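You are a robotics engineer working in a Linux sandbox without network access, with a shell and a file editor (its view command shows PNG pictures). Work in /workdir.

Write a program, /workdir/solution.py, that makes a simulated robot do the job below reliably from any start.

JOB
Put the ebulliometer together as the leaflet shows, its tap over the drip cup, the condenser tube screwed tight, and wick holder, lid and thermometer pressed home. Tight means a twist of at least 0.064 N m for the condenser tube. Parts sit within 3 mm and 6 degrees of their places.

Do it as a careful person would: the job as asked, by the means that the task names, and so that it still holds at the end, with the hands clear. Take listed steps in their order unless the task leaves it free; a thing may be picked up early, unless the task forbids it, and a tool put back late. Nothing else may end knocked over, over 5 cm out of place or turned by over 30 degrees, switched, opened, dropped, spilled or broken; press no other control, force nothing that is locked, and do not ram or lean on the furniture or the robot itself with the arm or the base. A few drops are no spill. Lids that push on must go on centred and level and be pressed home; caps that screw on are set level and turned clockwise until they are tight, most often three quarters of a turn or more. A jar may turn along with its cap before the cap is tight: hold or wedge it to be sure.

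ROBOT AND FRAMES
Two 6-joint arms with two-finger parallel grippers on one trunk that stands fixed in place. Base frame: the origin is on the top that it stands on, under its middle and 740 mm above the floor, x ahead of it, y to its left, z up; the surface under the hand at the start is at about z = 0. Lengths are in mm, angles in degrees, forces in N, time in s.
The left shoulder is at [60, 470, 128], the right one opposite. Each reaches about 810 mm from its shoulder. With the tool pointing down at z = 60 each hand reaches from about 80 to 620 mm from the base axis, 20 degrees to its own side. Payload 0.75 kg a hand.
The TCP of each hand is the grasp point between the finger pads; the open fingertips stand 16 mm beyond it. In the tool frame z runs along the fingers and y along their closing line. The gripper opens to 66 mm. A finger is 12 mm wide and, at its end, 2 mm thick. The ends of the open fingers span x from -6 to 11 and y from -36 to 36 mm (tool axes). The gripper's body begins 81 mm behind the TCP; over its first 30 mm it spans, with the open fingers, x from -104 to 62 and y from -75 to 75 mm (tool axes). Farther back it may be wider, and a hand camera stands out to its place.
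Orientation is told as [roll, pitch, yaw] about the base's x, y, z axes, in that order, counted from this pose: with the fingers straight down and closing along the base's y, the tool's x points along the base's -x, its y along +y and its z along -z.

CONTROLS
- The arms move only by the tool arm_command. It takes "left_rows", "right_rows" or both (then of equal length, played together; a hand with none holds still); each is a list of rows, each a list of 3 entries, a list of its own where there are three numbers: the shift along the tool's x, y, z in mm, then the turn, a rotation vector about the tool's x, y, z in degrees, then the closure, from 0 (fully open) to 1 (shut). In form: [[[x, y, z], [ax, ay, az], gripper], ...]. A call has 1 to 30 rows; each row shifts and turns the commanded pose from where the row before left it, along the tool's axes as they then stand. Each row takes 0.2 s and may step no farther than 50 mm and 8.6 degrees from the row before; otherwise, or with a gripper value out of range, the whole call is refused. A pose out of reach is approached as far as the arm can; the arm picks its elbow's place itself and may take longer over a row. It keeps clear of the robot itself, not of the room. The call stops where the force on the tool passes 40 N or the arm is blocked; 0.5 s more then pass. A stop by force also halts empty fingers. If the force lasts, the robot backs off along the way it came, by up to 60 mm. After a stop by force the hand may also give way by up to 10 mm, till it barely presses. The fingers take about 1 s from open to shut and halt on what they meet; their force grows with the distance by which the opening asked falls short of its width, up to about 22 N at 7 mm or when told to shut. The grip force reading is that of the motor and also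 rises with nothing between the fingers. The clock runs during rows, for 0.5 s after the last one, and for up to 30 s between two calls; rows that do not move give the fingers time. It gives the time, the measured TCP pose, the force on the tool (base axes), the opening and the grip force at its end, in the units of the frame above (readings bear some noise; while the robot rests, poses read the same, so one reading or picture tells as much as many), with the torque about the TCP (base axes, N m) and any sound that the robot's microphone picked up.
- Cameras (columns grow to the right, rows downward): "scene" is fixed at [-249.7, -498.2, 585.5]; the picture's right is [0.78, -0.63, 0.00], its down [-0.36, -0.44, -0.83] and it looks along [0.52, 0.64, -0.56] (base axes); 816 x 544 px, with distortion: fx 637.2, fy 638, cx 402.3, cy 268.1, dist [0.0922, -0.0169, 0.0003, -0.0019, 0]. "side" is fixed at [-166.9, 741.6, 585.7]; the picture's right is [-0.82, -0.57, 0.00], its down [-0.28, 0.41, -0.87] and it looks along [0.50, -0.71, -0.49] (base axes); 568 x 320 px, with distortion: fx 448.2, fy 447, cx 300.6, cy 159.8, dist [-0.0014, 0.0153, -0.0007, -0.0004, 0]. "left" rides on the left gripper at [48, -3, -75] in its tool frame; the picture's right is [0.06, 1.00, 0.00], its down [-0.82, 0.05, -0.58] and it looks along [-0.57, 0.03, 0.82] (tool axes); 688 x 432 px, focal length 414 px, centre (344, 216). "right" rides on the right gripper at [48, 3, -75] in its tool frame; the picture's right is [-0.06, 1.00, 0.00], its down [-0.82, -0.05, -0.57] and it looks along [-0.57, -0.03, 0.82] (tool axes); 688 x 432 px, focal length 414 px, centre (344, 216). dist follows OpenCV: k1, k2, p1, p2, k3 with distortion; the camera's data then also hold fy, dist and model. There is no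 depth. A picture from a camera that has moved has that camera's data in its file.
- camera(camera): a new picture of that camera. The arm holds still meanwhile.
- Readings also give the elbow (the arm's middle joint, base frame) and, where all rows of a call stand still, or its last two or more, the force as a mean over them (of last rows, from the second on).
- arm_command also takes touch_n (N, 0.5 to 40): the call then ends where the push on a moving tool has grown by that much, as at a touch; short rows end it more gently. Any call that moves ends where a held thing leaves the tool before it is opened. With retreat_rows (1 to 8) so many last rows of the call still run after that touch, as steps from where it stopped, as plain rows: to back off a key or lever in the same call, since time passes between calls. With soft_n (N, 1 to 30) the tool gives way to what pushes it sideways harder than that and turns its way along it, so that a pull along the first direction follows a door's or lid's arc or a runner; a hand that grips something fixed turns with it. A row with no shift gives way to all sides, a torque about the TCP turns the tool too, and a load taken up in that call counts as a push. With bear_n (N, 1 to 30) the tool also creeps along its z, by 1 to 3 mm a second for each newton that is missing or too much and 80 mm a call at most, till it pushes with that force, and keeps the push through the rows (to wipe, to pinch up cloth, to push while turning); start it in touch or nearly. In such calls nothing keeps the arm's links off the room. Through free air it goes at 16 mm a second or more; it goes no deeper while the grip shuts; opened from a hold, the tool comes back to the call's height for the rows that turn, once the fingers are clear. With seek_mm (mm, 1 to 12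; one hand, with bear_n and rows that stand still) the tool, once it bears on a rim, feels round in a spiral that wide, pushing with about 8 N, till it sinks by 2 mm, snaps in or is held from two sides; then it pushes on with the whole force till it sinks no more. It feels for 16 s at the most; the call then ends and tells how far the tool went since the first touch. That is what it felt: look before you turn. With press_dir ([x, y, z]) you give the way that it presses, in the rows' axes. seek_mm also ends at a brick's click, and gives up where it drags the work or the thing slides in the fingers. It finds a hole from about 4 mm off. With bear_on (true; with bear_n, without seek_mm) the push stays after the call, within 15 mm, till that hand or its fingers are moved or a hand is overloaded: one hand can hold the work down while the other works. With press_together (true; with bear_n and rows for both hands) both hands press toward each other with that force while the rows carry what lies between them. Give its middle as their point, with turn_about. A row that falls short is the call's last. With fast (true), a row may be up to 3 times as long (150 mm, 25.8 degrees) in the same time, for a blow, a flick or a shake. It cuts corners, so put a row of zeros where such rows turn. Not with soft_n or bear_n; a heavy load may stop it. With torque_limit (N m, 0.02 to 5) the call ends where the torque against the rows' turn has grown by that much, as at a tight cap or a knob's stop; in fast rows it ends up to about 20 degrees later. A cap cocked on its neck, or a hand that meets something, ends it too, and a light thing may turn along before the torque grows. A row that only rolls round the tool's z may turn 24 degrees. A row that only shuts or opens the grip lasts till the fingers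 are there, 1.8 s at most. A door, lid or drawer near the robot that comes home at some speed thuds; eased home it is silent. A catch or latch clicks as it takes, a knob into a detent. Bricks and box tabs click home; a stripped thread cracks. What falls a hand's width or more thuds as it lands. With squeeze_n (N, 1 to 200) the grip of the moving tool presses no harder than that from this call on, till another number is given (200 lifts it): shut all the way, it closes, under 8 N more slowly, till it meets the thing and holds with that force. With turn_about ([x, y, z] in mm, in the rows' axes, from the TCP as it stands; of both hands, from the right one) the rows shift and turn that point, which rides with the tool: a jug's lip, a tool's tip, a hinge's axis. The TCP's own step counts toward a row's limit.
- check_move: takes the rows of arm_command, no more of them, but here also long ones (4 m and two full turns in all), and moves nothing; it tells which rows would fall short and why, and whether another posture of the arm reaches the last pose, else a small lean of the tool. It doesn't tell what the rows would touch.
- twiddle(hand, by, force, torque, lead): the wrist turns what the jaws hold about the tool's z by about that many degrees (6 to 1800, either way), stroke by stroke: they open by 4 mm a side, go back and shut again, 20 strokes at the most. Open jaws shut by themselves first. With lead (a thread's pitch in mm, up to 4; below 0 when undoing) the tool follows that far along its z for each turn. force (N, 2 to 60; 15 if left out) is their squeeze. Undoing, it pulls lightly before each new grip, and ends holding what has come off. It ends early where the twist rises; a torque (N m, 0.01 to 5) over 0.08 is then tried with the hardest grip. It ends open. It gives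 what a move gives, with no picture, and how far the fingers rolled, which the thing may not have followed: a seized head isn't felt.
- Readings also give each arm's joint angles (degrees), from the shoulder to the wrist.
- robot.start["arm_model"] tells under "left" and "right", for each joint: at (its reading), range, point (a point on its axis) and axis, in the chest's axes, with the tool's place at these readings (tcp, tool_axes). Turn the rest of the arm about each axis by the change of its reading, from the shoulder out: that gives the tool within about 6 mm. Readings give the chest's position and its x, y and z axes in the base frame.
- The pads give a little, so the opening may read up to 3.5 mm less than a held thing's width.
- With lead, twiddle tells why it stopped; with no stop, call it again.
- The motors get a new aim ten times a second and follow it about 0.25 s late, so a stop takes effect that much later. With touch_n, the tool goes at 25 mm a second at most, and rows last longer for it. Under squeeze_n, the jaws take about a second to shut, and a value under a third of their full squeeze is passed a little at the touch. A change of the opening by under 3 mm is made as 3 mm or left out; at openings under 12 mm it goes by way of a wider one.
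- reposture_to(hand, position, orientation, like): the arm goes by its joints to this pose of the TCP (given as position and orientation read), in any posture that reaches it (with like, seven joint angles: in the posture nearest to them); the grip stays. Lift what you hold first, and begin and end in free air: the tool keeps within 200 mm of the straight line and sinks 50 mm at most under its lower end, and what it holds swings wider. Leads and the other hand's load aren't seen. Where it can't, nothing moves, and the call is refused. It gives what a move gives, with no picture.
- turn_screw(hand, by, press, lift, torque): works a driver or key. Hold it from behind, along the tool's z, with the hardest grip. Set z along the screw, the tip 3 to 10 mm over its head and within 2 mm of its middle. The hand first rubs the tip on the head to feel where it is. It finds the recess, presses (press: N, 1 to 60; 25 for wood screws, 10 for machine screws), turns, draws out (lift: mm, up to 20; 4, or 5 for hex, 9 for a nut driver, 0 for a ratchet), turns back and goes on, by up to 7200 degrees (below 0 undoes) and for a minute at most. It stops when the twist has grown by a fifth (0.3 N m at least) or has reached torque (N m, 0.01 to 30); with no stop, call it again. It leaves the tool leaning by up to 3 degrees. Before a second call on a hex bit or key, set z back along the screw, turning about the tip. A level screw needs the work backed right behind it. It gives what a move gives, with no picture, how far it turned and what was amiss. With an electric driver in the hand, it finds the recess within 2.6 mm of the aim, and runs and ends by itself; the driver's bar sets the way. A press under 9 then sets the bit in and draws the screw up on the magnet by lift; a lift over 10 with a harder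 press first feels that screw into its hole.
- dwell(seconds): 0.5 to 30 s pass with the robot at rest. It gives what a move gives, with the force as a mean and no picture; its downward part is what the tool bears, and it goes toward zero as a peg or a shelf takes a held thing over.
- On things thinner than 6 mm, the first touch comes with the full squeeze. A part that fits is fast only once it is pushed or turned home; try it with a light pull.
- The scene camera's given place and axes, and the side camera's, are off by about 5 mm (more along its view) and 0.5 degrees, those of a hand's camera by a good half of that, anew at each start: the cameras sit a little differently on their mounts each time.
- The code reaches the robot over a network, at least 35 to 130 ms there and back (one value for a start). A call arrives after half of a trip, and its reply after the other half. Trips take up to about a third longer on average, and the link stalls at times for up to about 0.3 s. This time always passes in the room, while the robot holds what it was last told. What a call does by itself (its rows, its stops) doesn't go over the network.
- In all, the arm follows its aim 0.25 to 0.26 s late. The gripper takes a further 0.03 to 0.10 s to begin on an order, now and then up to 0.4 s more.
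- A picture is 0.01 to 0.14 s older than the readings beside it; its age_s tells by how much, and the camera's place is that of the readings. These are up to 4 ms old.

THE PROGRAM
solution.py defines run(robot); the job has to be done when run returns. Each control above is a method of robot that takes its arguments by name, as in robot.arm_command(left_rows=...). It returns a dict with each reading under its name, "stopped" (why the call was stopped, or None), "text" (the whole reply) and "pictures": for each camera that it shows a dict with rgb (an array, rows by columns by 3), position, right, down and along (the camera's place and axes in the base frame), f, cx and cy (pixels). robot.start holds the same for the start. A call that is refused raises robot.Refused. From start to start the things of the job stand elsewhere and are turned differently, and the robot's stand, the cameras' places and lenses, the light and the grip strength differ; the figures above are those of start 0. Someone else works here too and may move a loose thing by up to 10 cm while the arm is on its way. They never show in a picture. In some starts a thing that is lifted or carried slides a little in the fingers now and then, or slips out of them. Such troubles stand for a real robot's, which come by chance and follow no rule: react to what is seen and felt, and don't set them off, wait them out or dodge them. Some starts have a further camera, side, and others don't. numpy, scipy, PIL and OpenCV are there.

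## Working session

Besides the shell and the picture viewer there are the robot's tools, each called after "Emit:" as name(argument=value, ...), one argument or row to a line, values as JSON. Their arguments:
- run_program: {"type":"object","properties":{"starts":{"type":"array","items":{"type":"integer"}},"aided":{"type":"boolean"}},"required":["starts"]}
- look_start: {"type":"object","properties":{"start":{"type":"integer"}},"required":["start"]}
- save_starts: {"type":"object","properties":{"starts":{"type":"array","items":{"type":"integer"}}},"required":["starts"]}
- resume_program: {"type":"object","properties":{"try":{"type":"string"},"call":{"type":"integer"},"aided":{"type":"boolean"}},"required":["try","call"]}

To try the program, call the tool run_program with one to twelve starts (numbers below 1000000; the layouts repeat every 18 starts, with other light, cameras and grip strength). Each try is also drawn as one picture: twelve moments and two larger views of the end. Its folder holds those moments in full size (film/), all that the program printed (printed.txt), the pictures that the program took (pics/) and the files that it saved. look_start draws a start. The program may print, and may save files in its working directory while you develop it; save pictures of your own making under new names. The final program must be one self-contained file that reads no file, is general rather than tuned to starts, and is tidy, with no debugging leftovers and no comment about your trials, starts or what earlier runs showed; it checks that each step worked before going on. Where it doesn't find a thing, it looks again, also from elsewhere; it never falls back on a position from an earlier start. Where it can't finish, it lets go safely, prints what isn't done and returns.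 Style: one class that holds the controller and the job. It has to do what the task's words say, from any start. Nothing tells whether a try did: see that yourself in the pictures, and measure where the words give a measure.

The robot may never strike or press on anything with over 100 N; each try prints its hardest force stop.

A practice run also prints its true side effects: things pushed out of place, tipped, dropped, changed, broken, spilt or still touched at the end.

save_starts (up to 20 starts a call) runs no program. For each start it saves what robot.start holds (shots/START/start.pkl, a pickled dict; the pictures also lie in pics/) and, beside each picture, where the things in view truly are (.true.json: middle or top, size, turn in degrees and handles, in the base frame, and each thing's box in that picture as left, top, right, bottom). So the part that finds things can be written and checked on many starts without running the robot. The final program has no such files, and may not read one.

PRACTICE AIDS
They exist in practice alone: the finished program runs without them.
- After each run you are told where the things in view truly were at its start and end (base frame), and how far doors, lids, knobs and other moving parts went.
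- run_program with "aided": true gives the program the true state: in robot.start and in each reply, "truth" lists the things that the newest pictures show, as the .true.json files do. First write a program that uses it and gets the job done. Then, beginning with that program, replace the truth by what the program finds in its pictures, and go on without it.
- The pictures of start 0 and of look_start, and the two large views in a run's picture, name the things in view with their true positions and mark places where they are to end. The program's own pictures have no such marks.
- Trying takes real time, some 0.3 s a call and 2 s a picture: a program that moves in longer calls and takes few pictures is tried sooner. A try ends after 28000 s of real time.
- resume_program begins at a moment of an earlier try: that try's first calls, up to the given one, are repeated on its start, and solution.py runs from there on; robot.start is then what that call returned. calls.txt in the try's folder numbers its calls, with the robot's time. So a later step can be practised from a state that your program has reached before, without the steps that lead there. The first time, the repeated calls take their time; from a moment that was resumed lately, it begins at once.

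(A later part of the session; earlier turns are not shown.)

```bash
cd /workdir && cat src/f_skills.py
```

```text
    # ------------------------------------------------------------ watching a part

    def seat(self, name):
        return self.where(STEPS[name].base) @ STEPS[name].seat

    def misfit(self, name):
        """The twist of a part from its seat; a round part has no turn."""
        offset = inv(self.seat(name)) @ self.where(name)
        yaw = 0 if SHAPES[name].round else np.arctan2(offset[1, 0], offset[0, 0])
        return np.r_[offset[:3, 3], -offset[1, 2], offset[0, 2], yaw]

    def misfit_slopes(self, name):
        base = STEPS[name].base
        return self.slopes(name) - adjoint(inv(self.where(name)) @ self.where(base)) @ self.slopes(base)

    def doubt(self, slopes):
        """The uncertainty of a twist as one length."""
        return np.sqrt(np.diag(slopes @ self.cov @ slopes.T) @ [1, 1, 0.4, 8 ** 2, 8 ** 2, 15 ** 2])

    def look_at(self, hand, name, used):
        """Takes the picture that tells most about a part and its seat. It keeps off the places already
        used, and well off those from which the part did not show."""
        point = placed(self.seat(name), np.array([[0, 0, max(self.misfit(name)[2], 0) + 12]]))[0]
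        options = [joints for joints in self.lookouts(hand, point, (14, 27, 42), (170, 220, 290, 380))
                   if all(norm(joints - other) > apart for other, apart in used)]
        before, slopes, doubts = self.belief(), self.misfit_slopes(name), []
        for joints in options:
            view = SimpleNamespace(**vars(self.open_view[hand]))
            view.joints = {hand: joints, OTHER[hand]: self.joints(OTHER[hand])}
            view.gaps = self.gaps()
            self.drift(view.joints)
            self.foresee(view, STEPS[name].base)
            self.foresee(view, name)
            doubts.append(self.doubt(slopes) * (1 + 0.03 * norm(joints - self.joints(hand))))
            self.restore(before)
        for index in np.argsort(doubts)[:4]:
            if self.route(hand, options[index]):
                self.travel(hand, options[index])
                fit = self.look(hand)[name]
                used.append((options[index], 0.35 if fit and fit.support > GOOD_SUPPORT else 0.7))
                return

    def inspect(self, hand, name, enough, least=1):
        """Looks at a part from the side till its offset from its seat is known; tells if it is."""
        used = []
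        for count in range(4):
            if count >= least and self.doubt(self.misfit_slopes(name)) < enough:
                return True
            self.look_at(hand, name, used)
        return self.doubt(self.misfit_slopes(name)) < enough + 0.5

    # ------------------------------------------------------------ planning a grip

    def effort(self, hand, tools, gap, ignore=()):
        """A price for tool poses that grows near obstacles and the joints' limits."""
        joints = self.joints_for(hand, tools)
        margin = np.degrees(joint_margin(joints))
        prices = np.full(margin.shape, np.inf)
        reached = margin > 1.5
        if reached.any():
            balls = arm_balls(self.frames(hand, joints[reached]), gap)
            room = self.room(hand, balls, ignore, PARKED)
            crowding = (np.exp(-room.clip(0) / (1 + 0.3 * balls[..., 3])) * balls[..., 3] / 4).sum(-1)
            prices[reached] = np.where(room.min(-1) > -1, crowding + 6 * np.exp(-margin[reached] / 9), np.inf)
        return prices

    def access(self, hand, tools, gap, ignore=()):
        """The price of reaching each tool pose, and the shift of the tool from which it is best reached."""
        prices = np.array([sum(self.effort(hand, tools @ pose(share * way), gap, ignore) for share in (0.5, 1)) / 2
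                           for way in WAYS_IN])
        for blind in self.blind:
            offsets = inv(blind) @ tools
            prices += 8 * ((norm(offsets[..., :3, 3], axis=-1) < 20) & (offsets[..., 2, 2] > 0.8))
        return self.effort(hand, tools, gap, ignore) + prices.min(0), WAYS_IN[prices.argmin(0)]

    def plan(self, name, start, goal, arrival, any_turn):
        """The hand and grip that take a part best from one pose to another, and its turn there."""
        gap, best = open_gap(name), SimpleNamespace(price=np.inf)
        leans = LEANS if is_upright(start) else HEADINGS
        shares = (1, 0.65) if name in SLENDER and not is_upright(start) else [1]  # of the usual height of the grip
        leans, shares = (grid.reshape(-1, 1) for grid in np.meshgrid(leans, shares))
        holds = grips(shares * STEPS[name].tips, leans, HEADINGS)
        fingertips = np.array([(x, y * gap / 2, 16) for x in (-2, 8) for y in (-1, 1)])
        lowest = placed(start @ holds, fingertips)[..., 2].min(-1)
        holds = inv(start) @ shift(z=(1.5 - lowest).clip(0, 6)) @ start @ holds
        for hand in SIDE:
            taking, ways = self.access(hand, start @ holds, gap)
            taking += self.effort(hand, shift(z=LIFT) @ start @ holds, gap, [name])
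            taking += 0.8 * leans ** 2 + 3 * (shares < 1)
            leaving = self.access(hand, goal @ holds, gap, [name])[0]
            leaving += self.effort(hand, goal @ arrival @ holds, gap, [name])
            elbow = np.degrees(self.joints_for(hand, goal @ holds)[..., 2])
            leaving += np.nan_to_num(55 - elbow).clip(0) / 2  # a stretched arm sets things down jerkily
            if name == "chimney":
                taking[:, abs(np.cos(HEADINGS)) > 0.8] = np.inf  # a finger would be on the slot
            for turn in range(len(HEADINGS) if any_turn else 1):
                prices = taking + np.roll(leaving, -turn, 1)
                index = np.unravel_index(prices.argmin(), prices.shape)
                if prices[index] < best.price:
                    best = SimpleNamespace(price=prices[index], hand=hand, grip=holds[index], way=ways[index], gap=gap,
                                           turn=spin(2, HEADINGS[turn] - HEADINGS[0]))
        return best

    def plan_fitting(self, name, start):
        return self.plan(name, start, self.seat(name), STEPS[name].arrival, SHAPES[name].round)

    def plan_stopover(self, name):
        """A free place on the table by way of which a part gets to its seat, with the grip that takes it there."""
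        spots = np.array([(x, y, 8) for x in range(140, 420, 30) for y in range(-210, 211, 30)], float)
        apart = np.min([distance_to_shape(SHAPES[other], placed(inv(self.where(other)), spots))
                        for other in self.poses if other != name], 0)
        merit = np.minimum(apart, 110) - 0.15 * norm(spots[:, :2] - (230, 0), axis=1)
        best = (np.inf, None, None)
        rests = [spin(2, yaw) for yaw in ([0] if SHAPES[name].round else HEADINGS[::4]) if name not in RACKED]
        if not is_upright(self.where(name)):
            centred = pose(-turned(TOPPLED[name][0], SHAPES[name].centre) * [1, 1, 0]) @ TOPPLED[name][0]
            rests += list(spin(2, HEADINGS[::4]) @ centred)
        for index in np.argsort(-merit)[:12:4]:
            for rest in rests:
                spot = shift(*spots[index, :2]) @ rest
                plan = self.plan(name, self.where(name), spot, shift(z=LIFT), SHAPES[name].round)
                if plan.price < best[0]:
                    kept, self.poses[name] = self.poses[name], spot
                    price = plan.price + self.plan_fitting(name, spot).price
                    self.poses[name] = kept
                    best = min(best, (price, spot, plan), key=lambda option: option[0])
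            if best[0] < 25:
                break
        return best

    # ------------------------------------------------------------ taking and leaving

    def reach(self, name, plan):
        """Brings the open fingers round a thing, looking at it on the way."""
        hand = plan.hand
        self.park(OTHER[hand])
        self.travel(hand, self.joints_for(hand, self.where(name) @ plan.grip @ pose(plan.way)))
        self.unsettle([name], spread(1.5, 0.2))
        self.confirm(name, plan)
        self.closure[hand] = 1 - plan.gap / OPEN
        for share in (0.6, 0.35, 0.15):
            tool = self.where(name) @ plan.grip @ pose(share * plan.way)
            self.step_to(hand, self.joints_for(hand, tool), pace=15, rest=0)
        self.settle(hand, self.where(name) @ plan.grip, PAD[:3, 3], 1.5, 1.5, 3)
        self.confirm(name, plan)
        self.settle(hand, self.where(name) @ plan.grip, PAD[:3, 3], 1.1, 1.1, 4)

    def confirm(self, name, plan):
        fit = self.look(plan.hand)[name]
        if not fit or fit.support < GOOD_SUPPORT:
            self.lost |= {name, "rack"} if name in RACKED and name not in self.origin else {name}
            self.blind.append(self.where(name) @ plan.grip)
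            raise RuntimeError(f"the {name} does not show where it was")

    def holds(self, name):
        return abs(self.gap(self.holder[name]) - STEPS[name].width + 1.2) < 4

    def check_grip(self, name):
        if not self.holds(name):
            raise RuntimeError(f"the fingers do not hold the {name}")

    def clasp(self, name, plan):
        self.hand_over(name, plan.hand)
        self.set_gap(plan.hand, 0, squeeze_n=STEPS[name].squeeze)
        self.poses[name] = shift(y=-(self.poses[name] @ plan.grip @ PAD)[1, 3]) @ self.poses[name]
        self.loosen(name, 0.5)
        self.check_grip(name)

    def take(self, name, plan):
        self.note("plan", name, plan)
        self.reach(name, plan)
        self.origin[name], self.grip = self.where(name), plan.grip
        self.clasp(name, plan)
        self.glide(plan.hand, shift(z=LIFT) @ self.tool(plan.hand), pace=8)
        self.check_grip(name)

    def loosen(self, name, slide):
        """Allows for a slide of a held thing along the pads."""
        doubt = np.diag(np.r_[1, 0.4, 1, radians([0.6, 1.5, 0.6])] * slide) ** 2
        self.unsettle([name], doubt, inv(self.poses[name]) @ PAD)

    def carry(self, name, frame):
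        """Brings a held thing to a pose and sees how it then sits in the fingers."""
        hand = self.holder[name]
        self.travel(hand, self.joints_for(hand, self.tool_for(name, frame)))
        self.check_grip(name)
        self.loosen(name, 2.5)
        self.look(hand)

    def release(self, name):
        """Takes the strain out of the arm, sets the thing down again if that has raised it, and lets go."""
        hand = self.holder[name]
        resting_tool = self.tool(hand)
        self.bear(name, [2, 0])
        if (self.tool(hand) - resting_tool)[2, 3] > 3:
            self.glide(hand, shift(z=1) @ resting_tool, pace=4)
        self.hand_over(name, None)
        self.set_gap(hand, open_gap(name))
        self.back_off(hand)
        self.unsettle([name], spread(1.2, 1.5, 1.5, 0 if SHAPES[name].round else 2))

    def back_off(self, hand):
        """Draws the loose fingers away, by the way that has most room, and opens them."""
        paths = [self.tool(hand) @ pose([way / 2, way]) for way in WAYS_OUT]
        paths = [path for path in paths if joint_margin(self.joints_for(hand, path[-1])) > -0.05]
        if paths:
            self.glide(hand, min(paths, key=lambda path: self.effort(hand, path, self.gap(hand)).sum())[-1], pace=10)
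        self.set_gap(hand, OPEN)

    def put_down(self, name, frame):
        self.carry(name, shift(z=LIFT) @ frame)
        self.glide(self.holder[name], self.tool_for(name, shift(z=25) @ frame))
        self.feed(name, frame, 20 if name in RACKED and is_upright(frame) else 4)
        self.release(name)

    def put_back(self, name):
        """Sets a held part down where it was taken. Where the hand cannot make up for its slide in the
        fingers, it is left to right itself."""
        hand, frame = self.holder[name], self.origin[name]
        self.park(OTHER[hand])
        if self.effort(hand, self.tool_for(name, frame)[None], self.gap(hand), [name])[0] == np.inf:
            frame = frame @ self.grip @ self.poses[name]
            self.lost.add(name)
        self.put_down(name, frame)

    # ------------------------------------------------------------ fitting

    def tool_for(self, name, frame):
        """The tool pose at which a held thing has this pose."""
        return frame @ inv(self.poses[name])

    def feed(self, name, seat, entry):
        """Lowers a held part along the axis of a seat, in small steps, till it rests on something.
        Above the entry it is steered; below, the fit guides it."""
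        hand, up = self.holder[name], seat[:3, 2] if is_upright(seat) else Z

        def rise():
            return up @ (self.where(name) - seat)[:3, 3]

        behind, height = 0.0, rise()
        while height > -6 and behind < 12:
            stride = 3.0 if height > entry - 5 else np.clip(height - 8, 3, 12)
            aim = pose(-stride * up) @ (self.where(name) if height < entry - 4 else pose(height * up) @ seat)
            self.step_to(hand, self.joints_for(hand, self.tool_for(name, aim)), pace=15, rest=0)
            self.check_grip(name)
            sunk = height - rise()
            behind, height = max(behind + stride - sunk, 0), height - sunk
            self.note("feed", name, behind)
            if behind > 3.2 and sunk < 1 and height < entry + 3:
                self.bear(name, [8])
                sunk = height - rise()
                behind, height = 0.0, height - sunk
                if sunk < 1.5:
                    return

    def tool_slopes(self, hand):
        """How the tool shifts and turns, in the base's axes, with each joint."""
        tools = link_frames(hand, self.joints(hand) + np.vstack([np.zeros(6), 1e-5 * np.eye(6)]))[2]
        return np.c_[tools[1:, :3, 3] - tools[0, :3, 3], untwist(tools[1:] @ inv(tools[0]))[:, 3:]] / 1e-5

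    def bear(self, name, forces):
        """Pushes a held part straight down with each force in turn, by straining the soft joints."""
        hand = self.holder[name]
        start = self.tool(hand)
        for force in forces:
            tool, joints = self.tool(hand), self.joints(hand)
            wanted = force * np.r_[Z, np.cross((self.where(name) - tool)[:3, 3], Z)]
            felt = np.r_[self.reading[hand + "_contact_force"], 1000 * np.array(self.reading[hand + "_ft_torque"])]
            level = self.joints_for(hand, shift(z=tool[2, 3] - start[2, 3]) @ start)
            strain = self.tool_slopes(hand) @ (felt - wanted) / JOINT_STIFFNESS
            self.play(hand, np.linspace(joints, level + strain, 3), rest=1)
            self.lead[hand] = np.zeros(6)
            self.note("bear", name, force)

    def press(self, name, hardest):
        """Pushes harder and harder till the part snaps home. Where the hand sinks against a firm push
        without a snap, it is the fingers that slide along the part."""
        height = self.misfit(name)[2]
        for force in range(12, hardest + 1, 4):
            if self.misfit(name)[2] < -3 or self.snapped and force > STEPS[name].press:
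                break
            self.bear(name, [force])
        if not self.snapped:
            firm = self.reading[self.holder[name] + "_contact_force"][2] > 10
            self.bear(name, [6])
            if firm:
                self.poses[name] = self.poses[name] @ shift(z=height - self.misfit(name)[2])
            self.allow_jump(name)

    def keep_in_sight(self, name, enough, least):
        """Goes no further with a held part whose offset from its seat cannot be seen."""
        if not self.inspect(self.watcher, name, enough, least):
            fit = self.look(self.watcher)["foot"]
            if fit and fit.support < GOOD_SUPPORT:
                self.lost.add("foot")
            raise RuntimeError(f"the {name} or its seat does not show")

    def has_sunk(self, name, height):
        """Whether a held part has snapped in, or is seen to be down to this height over its seat."""
        if self.snapped:
            return True
        self.loosen(name, 1)
        self.look(self.watcher)
        sure = self.inspect(self.watcher, name, 2, least=0)
        self.note("fed", name)
        return sure and self.misfit(name)[2] < height

    def insert(self, name):
        """Lowers a held part into its seat while the other hand watches; tries anew where it sticks."""
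        hand, rule, turn = self.holder[name], STEPS[name], self.turn
        self.carry(name, self.seat(name) @ rule.arrival @ turn)
        self.unsettle(self.built, spread(1.5, 0, 0, 0.7))
        self.keep_in_sight(name, 1.3, least=1)
        self.note("arrived", name)
        for aside in NUDGES:
            self.glide(hand, self.tool_for(name, self.seat(name) @ shift(z=rule.entry + 11) @ turn), pace=10)
            self.loosen(name, 0.4)
            self.look(self.watcher)
            if not self.inspect(self.watcher, name, 0.58):
                self.keep_in_sight(name, 1, least=1)
            self.note("hover", name)
            self.snapped = False
            self.feed(name, self.seat(name) @ shift(*aside) @ turn, rule.entry)
            self.jostle(0.7)
            sunk = self.has_sunk(name, rule.entry - 2.5 if rule.press else rule.rest)
            if sunk and rule.press:
                self.press(name, 28)
                self.note("pressed", name)
                sunk = self.has_sunk(name, rule.rest)
            if sunk:
                return
            self.bear(name, [0])
            self.glide(hand, shift(z=rule.entry + 11 - self.misfit(name)[2]) @ self.tool(hand), pace=8)
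            self.check_grip(name)
            self.loosen(name, 1.5)
            self.jostle()
        raise RuntimeError(f"the {name} does not go in")

    def is_seated(self, name, home=False):
        """Whether a part stands in its seat. Till it is pressed or screwed home, it may stand high."""
        misfit, rule = self.misfit(name), STEPS[name]
        height, lean = (2, 5) if home else (rule.rest, 15 if rule.press else 5)
        return (norm(misfit[:2]) < 3.2 and -2 < misfit[2] < height
                and norm(misfit[3:5]) < radians(lean) and abs(misfit[5]) < radians(9))

    def check_seat(self, name, home):
        self.look(self.watcher)
        seen = self.snapped or self.inspect(self.watcher, name, 0.8, least=0) and self.is_seated(name, home)
        self.note("released", name)
        if not seen:
            self.lost.add(name)
            raise RuntimeError(f"the {name} does not show in its seat")

    def press_anew(self, name):
        """Takes a fresh grip on a part that stands in its seat without having snapped in, and presses harder."""
        self.check_seat(name, home=False)
        plan = self.plan_hold(name, all_grips(name), open_gap(name))
        self.note("plan", name, plan)
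        self.watcher = OTHER[plan.hand]
        self.reach(name, plan)
        self.look_at(self.watcher, name, [])
        self.clasp(name, plan)
        upright = self.seat(name) @ twist(-self.misfit(name) * [1, 1, 0, 1, 1, 0]) @ inv(self.seat(name))
        self.glide(plan.hand, upright @ self.tool(plan.hand))
        self.press(name, 36)
        self.note("pressed", name)
        self.release(name)

    def pick_up(self, name):
        """Takes a part with a grip that suits its seat too; where there is none, by way of a stopover."""
        plan = self.plan_fitting(name, self.where(name))
        if plan.price > 20:
            price, spot, first = self.plan_stopover(name)
            if price < plan.price:
                self.take(name, first)
                self.put_down(name, spot @ first.turn)
                plan = self.plan_fitting(name, self.where(name))
        if plan.price == np.inf:
            self.lost.add(name)
            raise RuntimeError(f"no hand can take the {name} to its seat")
        self.turn, self.watcher = plan.turn, OTHER[plan.hand]
        self.take(name, plan)

    def fit_part(self, name):
        """Puts a part in its seat, unless an earlier attempt has done so, and makes sure of it."""
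        rule, self.subject = STEPS[name], name
        self.prepare()
        if not self.snapped and (name in self.holder or not self.is_seated(name)):
            if name not in self.holder:
                self.pick_up(name)
            self.insert(name)
            self.release(name)
            self.jostle()
        if rule.press and not self.snapped:
            self.press_anew(name)
        if self.snapped:
            self.assume(name, self.seat(name), spread(0.4, 0.2, 0.5, 0), rule.base)
        self.check_seat(name, home=bool(rule.press))
        self.built.append(name)
        self.snapped = False

    # ------------------------------------------------------------ screwing

    def plan_hold(self, name, holds, gap):
        """The hand that best takes hold of a fitted part, and which of these grips it uses."""
        best = SimpleNamespace(price=np.inf)
        for hand in SIDE:
            prices, ways = self.access(hand, self.where(name) @ holds, gap)
            index = prices.argmin()
            if prices[index] < best.price:
                best = SimpleNamespace(price=prices[index], hand=hand, grip=holds[index], way=ways[index], gap=gap)
        if best.price == np.inf:
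            raise RuntimeError(f"no hand reaches the {name}")
        return best

    def roll(self, hand, angle, rows, sink=0.0, **options):
        """Turns the wrist clockwise by so many degrees. Gives the twist that it then bears."""
        self.send(hand, [[[0, 0, sink / rows], [0, 0, angle / rows], self.closure[hand]]] * rows, **options)
        return -np.dot(self.reading[hand + "_ft_torque"], self.tool(hand)[:3, 2])

    def wrist(self, hand):
        return SIDE[hand] * self.reading[hand + "_joint angles"][-1]

    def wind(self, hand, angle):
        """Turns the open fingers round the collar to this angle of the wrist."""
        self.set_gap(hand, COLLAR_GAP)
        self.roll(hand, angle - self.wrist(hand), int(abs(angle - self.wrist(hand)) / 23) + 1)

    def track_boiler(self, hand):
        """Sees where the turning has taken tube, boiler and chimney."""
        self.unsettle(self.stack("tube"), spread(0.3, 1, 0.7, 0))
        self.unsettle(self.stack("boiler"), spread(0.6, 0.1, 0.2, 4))
        self.unsettle(self.stack("chimney"), spread(0.6, 0.1, 0.2, 2))
        self.look(hand)

    def tighten(self, hand):
        """Turns the collar, stroke by stroke, till it bears the twist. Ends with the collar in the fingers."""
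        idle = 0.04
        for _ in range(8):
            self.wind(hand, -135)
            self.track_boiler(OTHER[hand])
            collar = self.where("tube") @ COLLAR
            self.settle(hand, pose(collar[:3, 3], self.tool(hand)[:3, :3]), 12 * Z, 1.2, 1.5, 3)
            self.set_gap(hand, 0, squeeze_n=200)
            twisting = self.roll(hand, 270, 30, 0.75 * PITCH, torque_limit=0.12)
            self.note("stroke", "tube", (twisting, self.wrist(hand)))
            if not self.reading["stopped"] and twisting < idle + 0.07:
                idle = (idle + twisting) / 2
                continue
            for _ in range(10):
                if twisting > idle + TIGHT:
                    return True
                twisting = self.roll(hand, 2.5, 1)
                self.note("snug", "tube", (twisting, self.wrist(hand)))
        return False

    def boiler_offset(self):
        """How far the boiler stands off the middle of the foot's ring, and its tap off the line to the cup."""
        offset = inv(self.where("foot")) @ self.where("boiler")
        return offset[:2, 3], np.arctan2(offset[1, 0], offset[0, 0])

    def align(self, hand, yaws):
        """With the boiler or its tube in the fingers, turns it to each yaw in turn till it is in line; lets go."""
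        self.track_boiler(OTHER[hand])
        for name in self.stack("boiler"):
            self.hand_over(name, hand)
        for yaw in yaws:
            aside, turn = self.boiler_offset()
            self.note("back", "boiler", (*aside, np.degrees(turn)))
            if yaw == 0 and abs(turn) < radians(1.5) and norm(aside) < 1.2:
                break
            centred = pose(-0.7 * self.where("foot")[:3, :2] @ aside) @ self.where("boiler")
            self.glide(hand, self.tool_for("boiler", centred @ spin(2, np.clip(yaw - turn, -0.35, 0.35))))
            self.track_boiler(OTHER[hand])
        for name in self.stack("boiler"):
            self.hand_over(name, None)
        self.set_gap(hand, min(OPEN, self.gap(hand) + 14))
        self.back_off(hand)
        self.track_boiler(OTHER[hand])

    def screw_tube(self):
        """Screws the tube tight, then turns back the boiler and, by way of its tap, the chimney."""
        self.subject = "tube"
        self.prepare()
        plan = self.plan_hold("tube", COLLAR @ pointing(HEADINGS, 0), COLLAR_GAP)
        self.note("plan", "tube", plan)
        self.reach("tube", plan)
        self.look_at(OTHER[plan.hand], "tube", [])
        tight = self.tighten(plan.hand)
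        self.roll(plan.hand, -3, 1)
        self.align(plan.hand, [SLOT_PLAY] * 2 + [0] * 3)
        self.inspect(OTHER[plan.hand], "tube", 0.8)
        self.note("screwed", "chimney", (*self.boiler_offset()[0], np.degrees(self.boiler_offset()[1])))
        if not tight or not self.is_seated("tube", home=True):
            raise RuntimeError("the tube is not screwed home")

    def aim_tap(self):
        """Sees whether the boiler still stands centred, with its tap and the chimney's slot toward the cup,
        and puts that right by the boiler's body if not."""
        self.subject = "boiler"
        self.prepare()
        plan = self.plan_hold("boiler", all_grips("boiler"), OPEN)
        watcher = OTHER[plan.hand]
        for slack in (1, 1.25, 1.5):
            self.park(plan.hand)
            self.jostle()
            self.inspect(watcher, "boiler", 0.5, least=2)
            (aside, tap), slot = self.boiler_offset(), self.misfit("chimney")[5]
            self.note("tap", "boiler", (*aside, np.degrees(tap), np.degrees(slot)))
            off_centre, tap_askew, slot_askew = np.abs([norm(aside), tap, slot]) > slack * LEEWAY
            if not (off_centre or tap_askew or slot_askew):
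                return
            self.reach("boiler", plan)
            self.look_at(watcher, "boiler", [])
            self.set_gap(plan.hand, 0, squeeze_n=200)
            against_slot = [-np.sign(slot) * SLOT_PLAY] * 2 if slot_askew else []
            self.align(plan.hand, against_slot + [0] * 7)
        raise RuntimeError("the boiler does not stand centred with its tap over the cup")

    # ------------------------------------------------------------ the whole job

    def free_hands(self):
        """Opens the hands that hold no loose part, as after a mishap."""
        for name in list(self.holder):
            fitted = self.snapped or name in self.built
            if fitted or not self.holds(name):
                self.hand_over(name, None)
                if not fitted:
                    self.lost.add(name)
        for hand in SIDE:
            if hand not in self.holder.values() and self.gap(hand) < OPEN - 2:
                self.set_gap(hand, min(OPEN, self.gap(hand) + 15))
                self.back_off(hand)

    def prepare(self):
        """Makes a clean start for a step: sets down what is still held and finds what has gone astray."""
        for name, hand in list(self.holder.items()):
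            if name in SLENDER:
                self.park(hand)
            else:
                self.put_back(name)
        for name in SEARCH_ORDER:
            if name in self.lost and name not in self.holder:
                self.relocate(name)

    def attempt(self, action, *arguments):
        for _ in range(5):
            try:
                self.free_hands()
                action(*arguments)
                return True
            except (RuntimeError, ValueError, self.robot.Refused) as trouble:
                print(f"Trying again: {trouble}.")
                self.note("TROUBLE", "", trouble)
        return False

    def let_go(self):
        for name in list(self.holder):
            self.put_back(name)

    def assemble(self):
        to_do = [("finding the parts", self.survey)] + [(f"fitting the {name}", self.fit_part, name) for name in STEPS]
        to_do.insert(list(STEPS).index("jacket") + 1, ("screwing the tube tight", self.screw_tube))
        to_do.append(("setting the tap over the cup", self.aim_tap))
        while to_do and self.attempt(*to_do[0][1:]):
            to_do.pop(0)
            self.note("CHECKPOINT", "")
        self.attempt(self.let_go)
        for hand in SIDE:
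            self.attempt(self.park, hand)
        if to_do:
            print(f"Not done: {', '.join(entry[0] for entry in to_do)}.")
        else:
            print("The ebulliometer is assembled.")

    def note(self, *words):
        pass
```

```bash
cd /workdir && cat src/e_motion.py
```

```text
    # ------------------------------------------------------------ moving

    def joints_for(self, hand, tool):
        return true_joints(hand, tool, self.error[hand])

    def load_balls(self, hand):
        """Balls round what a hand holds, in its tool frame."""
        return np.vstack([np.zeros((0, 4))] + [moved_balls(self.poses[name], SHAPES[name].balls)
                                               for name, holder in self.holder.items() if holder == hand])

    def clearance(self, hand, joints):
        """The least room round an arm and its load, for each row of joints."""
        frames = self.frames(hand, joints)
        balls = np.concatenate([arm_balls(frames, self.gap(hand)), moved_balls(frames[2], self.load_balls(hand))], -2)
        return self.room(hand, balls).min(-1)

    def room(self, hand, balls, ignore=(), other_joints=None):
        """How far each ball of an arm keeps from the table, the things and the rest of the robot."""
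        centres, other = balls[..., :3], OTHER[hand]
        behind_trunk = np.hypot((centres[..., 0] + 0.33 * centres[..., 2]).clip(0), centres[..., 1])
        room = np.min([centres[..., 2], WALL_AHEAD - centres[..., 0], centres[..., 1] - WALL_RIGHT, behind_trunk], 0)
        for name in self.poses:
            if name not in ignore and self.holder.get(name) != hand:
                local, form = placed(inv(self.where(name)), centres), SHAPES[name]
                near = norm(local - form.centre, axis=-1) < form.radius + 110 + 60 * (name in self.lost)
                distance = distance_to_shape(form, local[near])
                if name in self.lost:  # it may be anywhere near its last place
                    distance = np.maximum(distance - 60, np.minimum(distance, balls[near][:, 3] + 10))
                room[near] = np.minimum(room[near], distance)
        robot = np.vstack([FIXED_BALLS, arm_balls(self.frames(other, other_joints), self.gap(other)) + [0, 0, 0, 15]])
        squares = (centres * centres).sum(-1)[..., None] - 2 * centres @ robot[:, :3].T + (robot[:, :3] ** 2).sum(1)
        room = np.minimum(room, (np.sqrt(squares.clip(0)) - robot[:, 3]).min(-1))
        return room - balls[..., 3]

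    def send(self, hand, rows, **options):
        self.reading = self.robot.arm_command(**{hand + "_rows": rows}, **options)
        self.snapped |= "snap" in str(self.reading.get("heard"))
        return self.reading["stopped"]

    def play(self, hand, path, rest=0, **options):
        """Sends the steps between the rows of joints, then some rows of rest. Tells why it stopped."""
        tools = link_frames(hand, np.vstack([path] + [path[-1]] * rest))[2]
        rows = [[step[:3].tolist(), np.degrees(step[3:]).tolist(), self.closure[hand]]
                for step in untwist(inv(tools[:-1]) @ tools[1:])]
        before = self.joints(hand)
        for index in range(0, len(rows), 30):
            if self.send(hand, rows[index:index + 30], **options):
                break
        self.lead[hand] = self.lead[hand] + path[-1] - path[0] - (self.joints(hand) - before)
        return self.reading["stopped"]

    def move(self, hand, change, pace=40.0, rest=1, **options):
        """Changes the joints through free air, along a straight line between them."""
        before = self.joints(hand)
        tools = link_frames(hand, before + np.linspace(0, 1, 21)[:, None] * change)[2]
        steps = untwist(inv(tools[:-1]) @ tools[1:])
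        count = int(20 * (norm(steps.reshape(-1, 2, 3), axis=2) / (pace, radians(8))).max()) + 1
        if count < 3:
            shares = np.linspace(0, 1, count + 1)
        else:  # with a gentle start and end
            shares = np.r_[0, np.linspace(0.4, count - 0.4, count + 1) / count, 1]
        stopped = self.play(hand, before + shares[:, None] * change, rest, **options)
        self.reset_lead(hand, before)
        return stopped

    def reset_lead(self, hand, before):
        """After a move through free air, each joint that has moved trails by its play."""
        moved = self.joints(hand) - before
        self.lead[hand] = np.where(abs(moved) > radians(0.15), np.sign(moved) * JOINT_PLAY,
                                   self.lead[hand].clip(-JOINT_PLAY, JOINT_PLAY))

    def check_short(self, hand, tool):
        """Moves that are made without a planned route must not swing the hand round."""
        if tool is None or norm(untwist(inv(self.tool(hand)) @ tool)[3:]) > radians(22):
            raise RuntimeError(f"the {hand} hand is not placed for the next move")

    def step_to(self, hand, goal, **options):
        """One move toward the joints of the goal, with the play of each joint taken up."""
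        change = goal - self.joints(hand)
        self.check_short(hand, self.frames(hand, goal)[2] if np.isfinite(goal).all() else None)
        taken_up = (np.sign(change) * JOINT_PLAY - self.lead[hand]) * (abs(change) / radians(0.1)).clip(0, 1) ** 2
        return self.move(hand, change + taken_up, **options)

    def settle(self, hand, tool, point, across, up, tries):
        """Steps toward a pose of the tool till this point of it is close enough, across and in height."""
        for _ in range(tries):
            miss = (placed(self.tool(hand), point[None]) - placed(tool, point[None]))[0]
            turn = norm(untwist(inv(tool) @ self.tool(hand))[3:])
            if norm(miss[:2]) < across and abs(miss[2]) < up and turn < radians(0.6):
                return
            goal = self.joints_for(hand, tool)
            if np.isnan(goal).any() or self.step_to(hand, goal, pace=15):
                return

    def glide(self, hand, tool, pace=15.0):
        """Moves the tool along a straight line."""
        self.check_short(hand, tool)
        start = self.tool(hand)
        change = untwist(inv(start) @ tool)
        count = int(max(norm(change[:3]) / pace, norm(change[3:]) / radians(5))) + 1
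        path = self.joints_for(hand, start @ twist(np.linspace(0, 1, count + 1)[:, None] * change))
        if np.isnan(path).any():
            raise RuntimeError("the way leads out of reach")
        heading = np.sign(path[1] - path[0]) * JOINT_PLAY
        path[1:] += (heading - self.lead[hand]) * (abs(path[-1] - path[0]) / radians(0.3)).clip(0, 1)
        stopped = self.play(hand, path, rest=1)
        self.reset_lead(hand, path[0])
        return stopped

    def route(self, hand, goal, detours=0):
        """Joint waypoints that lead to the goal with room to spare, or None. So many random
        postures near each end are tried as well."""
        nodes = [self.joints(hand), goal]
        shares = np.linspace(0, 1, 17)[:, None]
        if self.clearance(hand, nodes[0] + shares * (goal - nodes[0])).min() > 40:
            return [goal]
        for end in nodes[:2]:
            tool = self.frames(hand, end)[2]
            inward = unit((SHOULDER[hand] - tool[:3, 3]) * [1, 1, 0])
            options = [self.joints_for(hand, pose(up * Z + back * inward) @ tool)
                       for up, back in ((50, 0), (20, 70), (110, 40), (170, 130))]
            if detours:
                near = end + self.rng.normal(size=(6 * detours, 6)) * self.rng.uniform(0.05, 0.4, (6 * detours, 1))
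                options += list(near[(joint_margin(near) > 0) & (self.clearance(hand, near) > 20)][:detours])
            nodes += [option for option in options if joint_margin(option) > 0] + [np.r_[end[0], PARKED[1:5], end[5]]]
        nodes = np.array(nodes)
        first, second = np.triu_indices(len(nodes), 1)
        paths = nodes[first, None] + shares * (nodes[second] - nodes[first])[:, None]
        room = self.clearance(hand, paths)
        lengths = norm(np.diff(self.frames(hand, paths)[2][..., :3, 3], axis=1), axis=2).sum(1)
        costs = np.full((len(nodes),) * 2, np.inf)
        costs[first, second] = costs[second, first] = np.where(
            room.min(1) > min(8, room[0, 0] - 2, room[0, -1] - 2),
            120 + lengths * (1 + (((45 - room).clip(0) / 12) ** 4).mean(1)), np.inf)
        previous = shortest_path(costs, indices=1, return_predecessors=True)[1]
        waypoints, index = [], previous[0]
        while index >= 0:
            waypoints.append(nodes[index])
            index = previous[index]
        return waypoints or None

    def travel(self, hand, goal):
        if np.isnan(goal).any():
            raise RuntimeError(f"the place is out of the {hand} arm's reach")
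        waypoints = self.route(hand, goal) or self.route(hand, goal, 12)
        if waypoints is None:
            raise RuntimeError(f"the {hand} arm finds no free way")
        for waypoint in waypoints:
            stopped = self.move(hand, waypoint - self.joints(hand), pace=30 if hand in self.holder.values() else 45,
                                rest=int(waypoint is waypoints[-1]))
            if stopped:
                raise RuntimeError(f"the {hand} arm was stopped: {stopped}")

    def set_gap(self, hand, gap, **options):
        self.closure[hand] = float(np.clip(1 - gap / OPEN, 0, 1))
        self.play(hand, self.joints(hand)[None], rest=2, **options)

    def park(self, hand):
        if abs(self.joints(hand) - PARKED).max() > 0.1:
            self.travel(hand, PARKED)

    # ------------------------------------------------------------ looking

    def shoot(self, hand):
        return self.add_view(self.robot.camera(camera=hand)["pictures"][hand], hand)

    def look(self, hand):
        """Fits all things to a new picture; one that is plainly gone from the table counts as lost."""
        fits = self.observe_all(self.shoot(hand))
        loose = fits.keys() - {"leaflet", self.subject, *RACKED, *self.built[1:]}
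        self.lost |= {name for name in loose if fits[name] and fits[name].count >= 40 and fits[name].support < 0.1}
        return fits

    def lookouts(self, hand, point, dips, distances):
        """The joints at which a hand has room to face a point with its camera."""
        heading, dip, distance = (grid.ravel() for grid in np.meshgrid(HEADINGS, radians(dips), distances))
        tools = pointing(heading, radians(55) - dip)
        cameras = tools @ MOUNT[hand]
        tools[:, :3, 3] = point - cameras[:, :3, 3] - distance[:, None] * cameras[:, :3, 2]
        joints = self.joints_for(hand, tools)
        joints = joints[joint_margin(joints) > radians(4)]
        return joints[self.clearance(hand, joints) > 28]

    def views_round(self, point, distances):
        """Pictures of the table round a point, from directions as unlike as the free hands allow."""
        views, eyes = [], []
        for hand in sorted(SIDE.keys() - self.holder.values(), key=lambda side: norm(SHOULDER[side] - point)):
            options = self.lookouts(hand, point, (40, 55, 70), distances)
            if len(options) and OTHER[hand] not in self.holder.values():
                self.park(OTHER[hand])
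                options = self.lookouts(hand, point, (40, 55, 70), distances)
            for _ in range(min(len(options), 2 if views else 3)):
                places = self.frames(hand, options)[3][:, :3, 3]
                novelty = np.min([norm(places - eye, axis=1) for eye in eyes or [point]], 0)
                index = np.argmax(novelty + 0.5 * places[:, 2])
                if self.route(hand, options[index]):
                    self.travel(hand, options[index])
                    views.append(self.shoot(hand))
                eyes.append(places[index])
        return views

    def relocate(self, name):
        """Finds again a thing that has been moved or dropped. Till it is sure, it looks round the last
        place, closely at the best guess, over the whole table and closely once more."""
        views = []
        for distances in ((330, 400), (210, 250), None, (210, 250)):
            if distances and name in self.poses:
                views += self.views_round(placed(self.poses[name], SHAPES[name].centre[None])[0] * [1, 1, 0], distances)
            elif not distances:
                views += self.sweep(1)
            evidence = self.refind(name, views)
            self.note("refind", name, evidence)
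            if evidence > SURE and distances:
                break
        if not evidence:
            raise RuntimeError(f"the {name} is nowhere to be seen")
        self.lost.discard(name)

    def refind(self, name, views):
        """Looks for a thing in these pictures; what stands on it goes with it."""
        before, last = self.belief(), self.poses.get(name)
        riders = set(RACKED) - self.origin.keys() if name == "rack" else self.stack(name)[1:]
        offsets = {} if last is None else {rider: inv(last) @ self.poses.pop(rider)
                                           for rider in sorted(self.poses.keys() & riders)}
        evidence = self.find(name, views, name in FALLS and name not in self.built)
        if not evidence:
            self.restore(before)
            return 0
        for rider, offset in offsets.items():
            if name == "rack" and self.poses[name][:, 0] @ last[:, 0] < 0:  # it looks the same both ways
                offset = spin(2, np.pi) @ offset
            self.assume(rider, self.poses[name] @ offset, spread(0.7, 0.3, 0.5), name)
        return evidence

    def sweep(self, scatter):
        """Pictures of the whole table from the free hands, taken from above all that stands on it."""
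        views = []
        for hand, side in SIDE.items():
            self.park(OTHER[hand])
            if hand in self.holder.values():
                continue
            stands = SWEEP + scatter * self.rng.uniform((-10, -40, -30, 0), (10, 10, 30, 25), SWEEP.shape)
            for heading, reach, twirl, lean in stands:
                tool = (pose(SHOULDER[hand] * [1, 1, 0]) @ spin(2, side * radians(heading)) @ shift(reach, 0, 300)
                        @ pointing(side * radians(twirl), radians(lean)))
                goal = self.joints_for(hand, tool)
                if joint_margin(goal) > 0 and self.clearance(hand, goal[None])[0] > 30:
                    self.travel(hand, goal)
                    views.append(self.shoot(hand))
        return views

    def recognise(self, views):
        """Finds all things afresh in these pictures, and calibrates both arms on them.
        Tells if the pictures of each hand bear out the result."""
        self.poses, self.cov = {}, START_DOUBT.copy()
        for error in self.error.values():
            error[:18] = 0
        for name in SEARCH_ORDER:
            self.find(name, views, False)
        self.cov = START_DOUBT.copy()
        for name, frame in self.poses.items():
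            if name in RACKED:
                self.assume(name, frame, spread(0.5, 0.4, 0.4, 0), "rack" if "rack" in self.poses else None)
            else:
                self.assume(name, frame, spread(5, 0.05, 0.05, 0 if SHAPES[name].round else 2))
        supports = {hand: [] for hand in SIDE}
        for view in views:
            supports[view.hand] += [fit.support for fit in self.observe_all(view).values() if fit]
        self.note("supports", "", [np.median(values or [0]) for values in supports.values()])
        return all(np.median(values or [0]) > GOOD_SUPPORT for values in supports.values())

    def survey(self):
        """Lifts the hands and looks over the table, again from other places while something is amiss."""
        for hand in SIDE:
            self.move(hand, (PARKED - self.joints(hand)) * [0, 1, 1, 1, 1, 0], rest=0)
        views = []
        for scatter in (0, 1, 1):
            views += self.sweep(scatter)
            if self.recognise(views) and len(self.poses) == len(SHAPES):
                break
        self.lost = SHAPES.keys() - self.poses.keys() - {"leaflet"}
```

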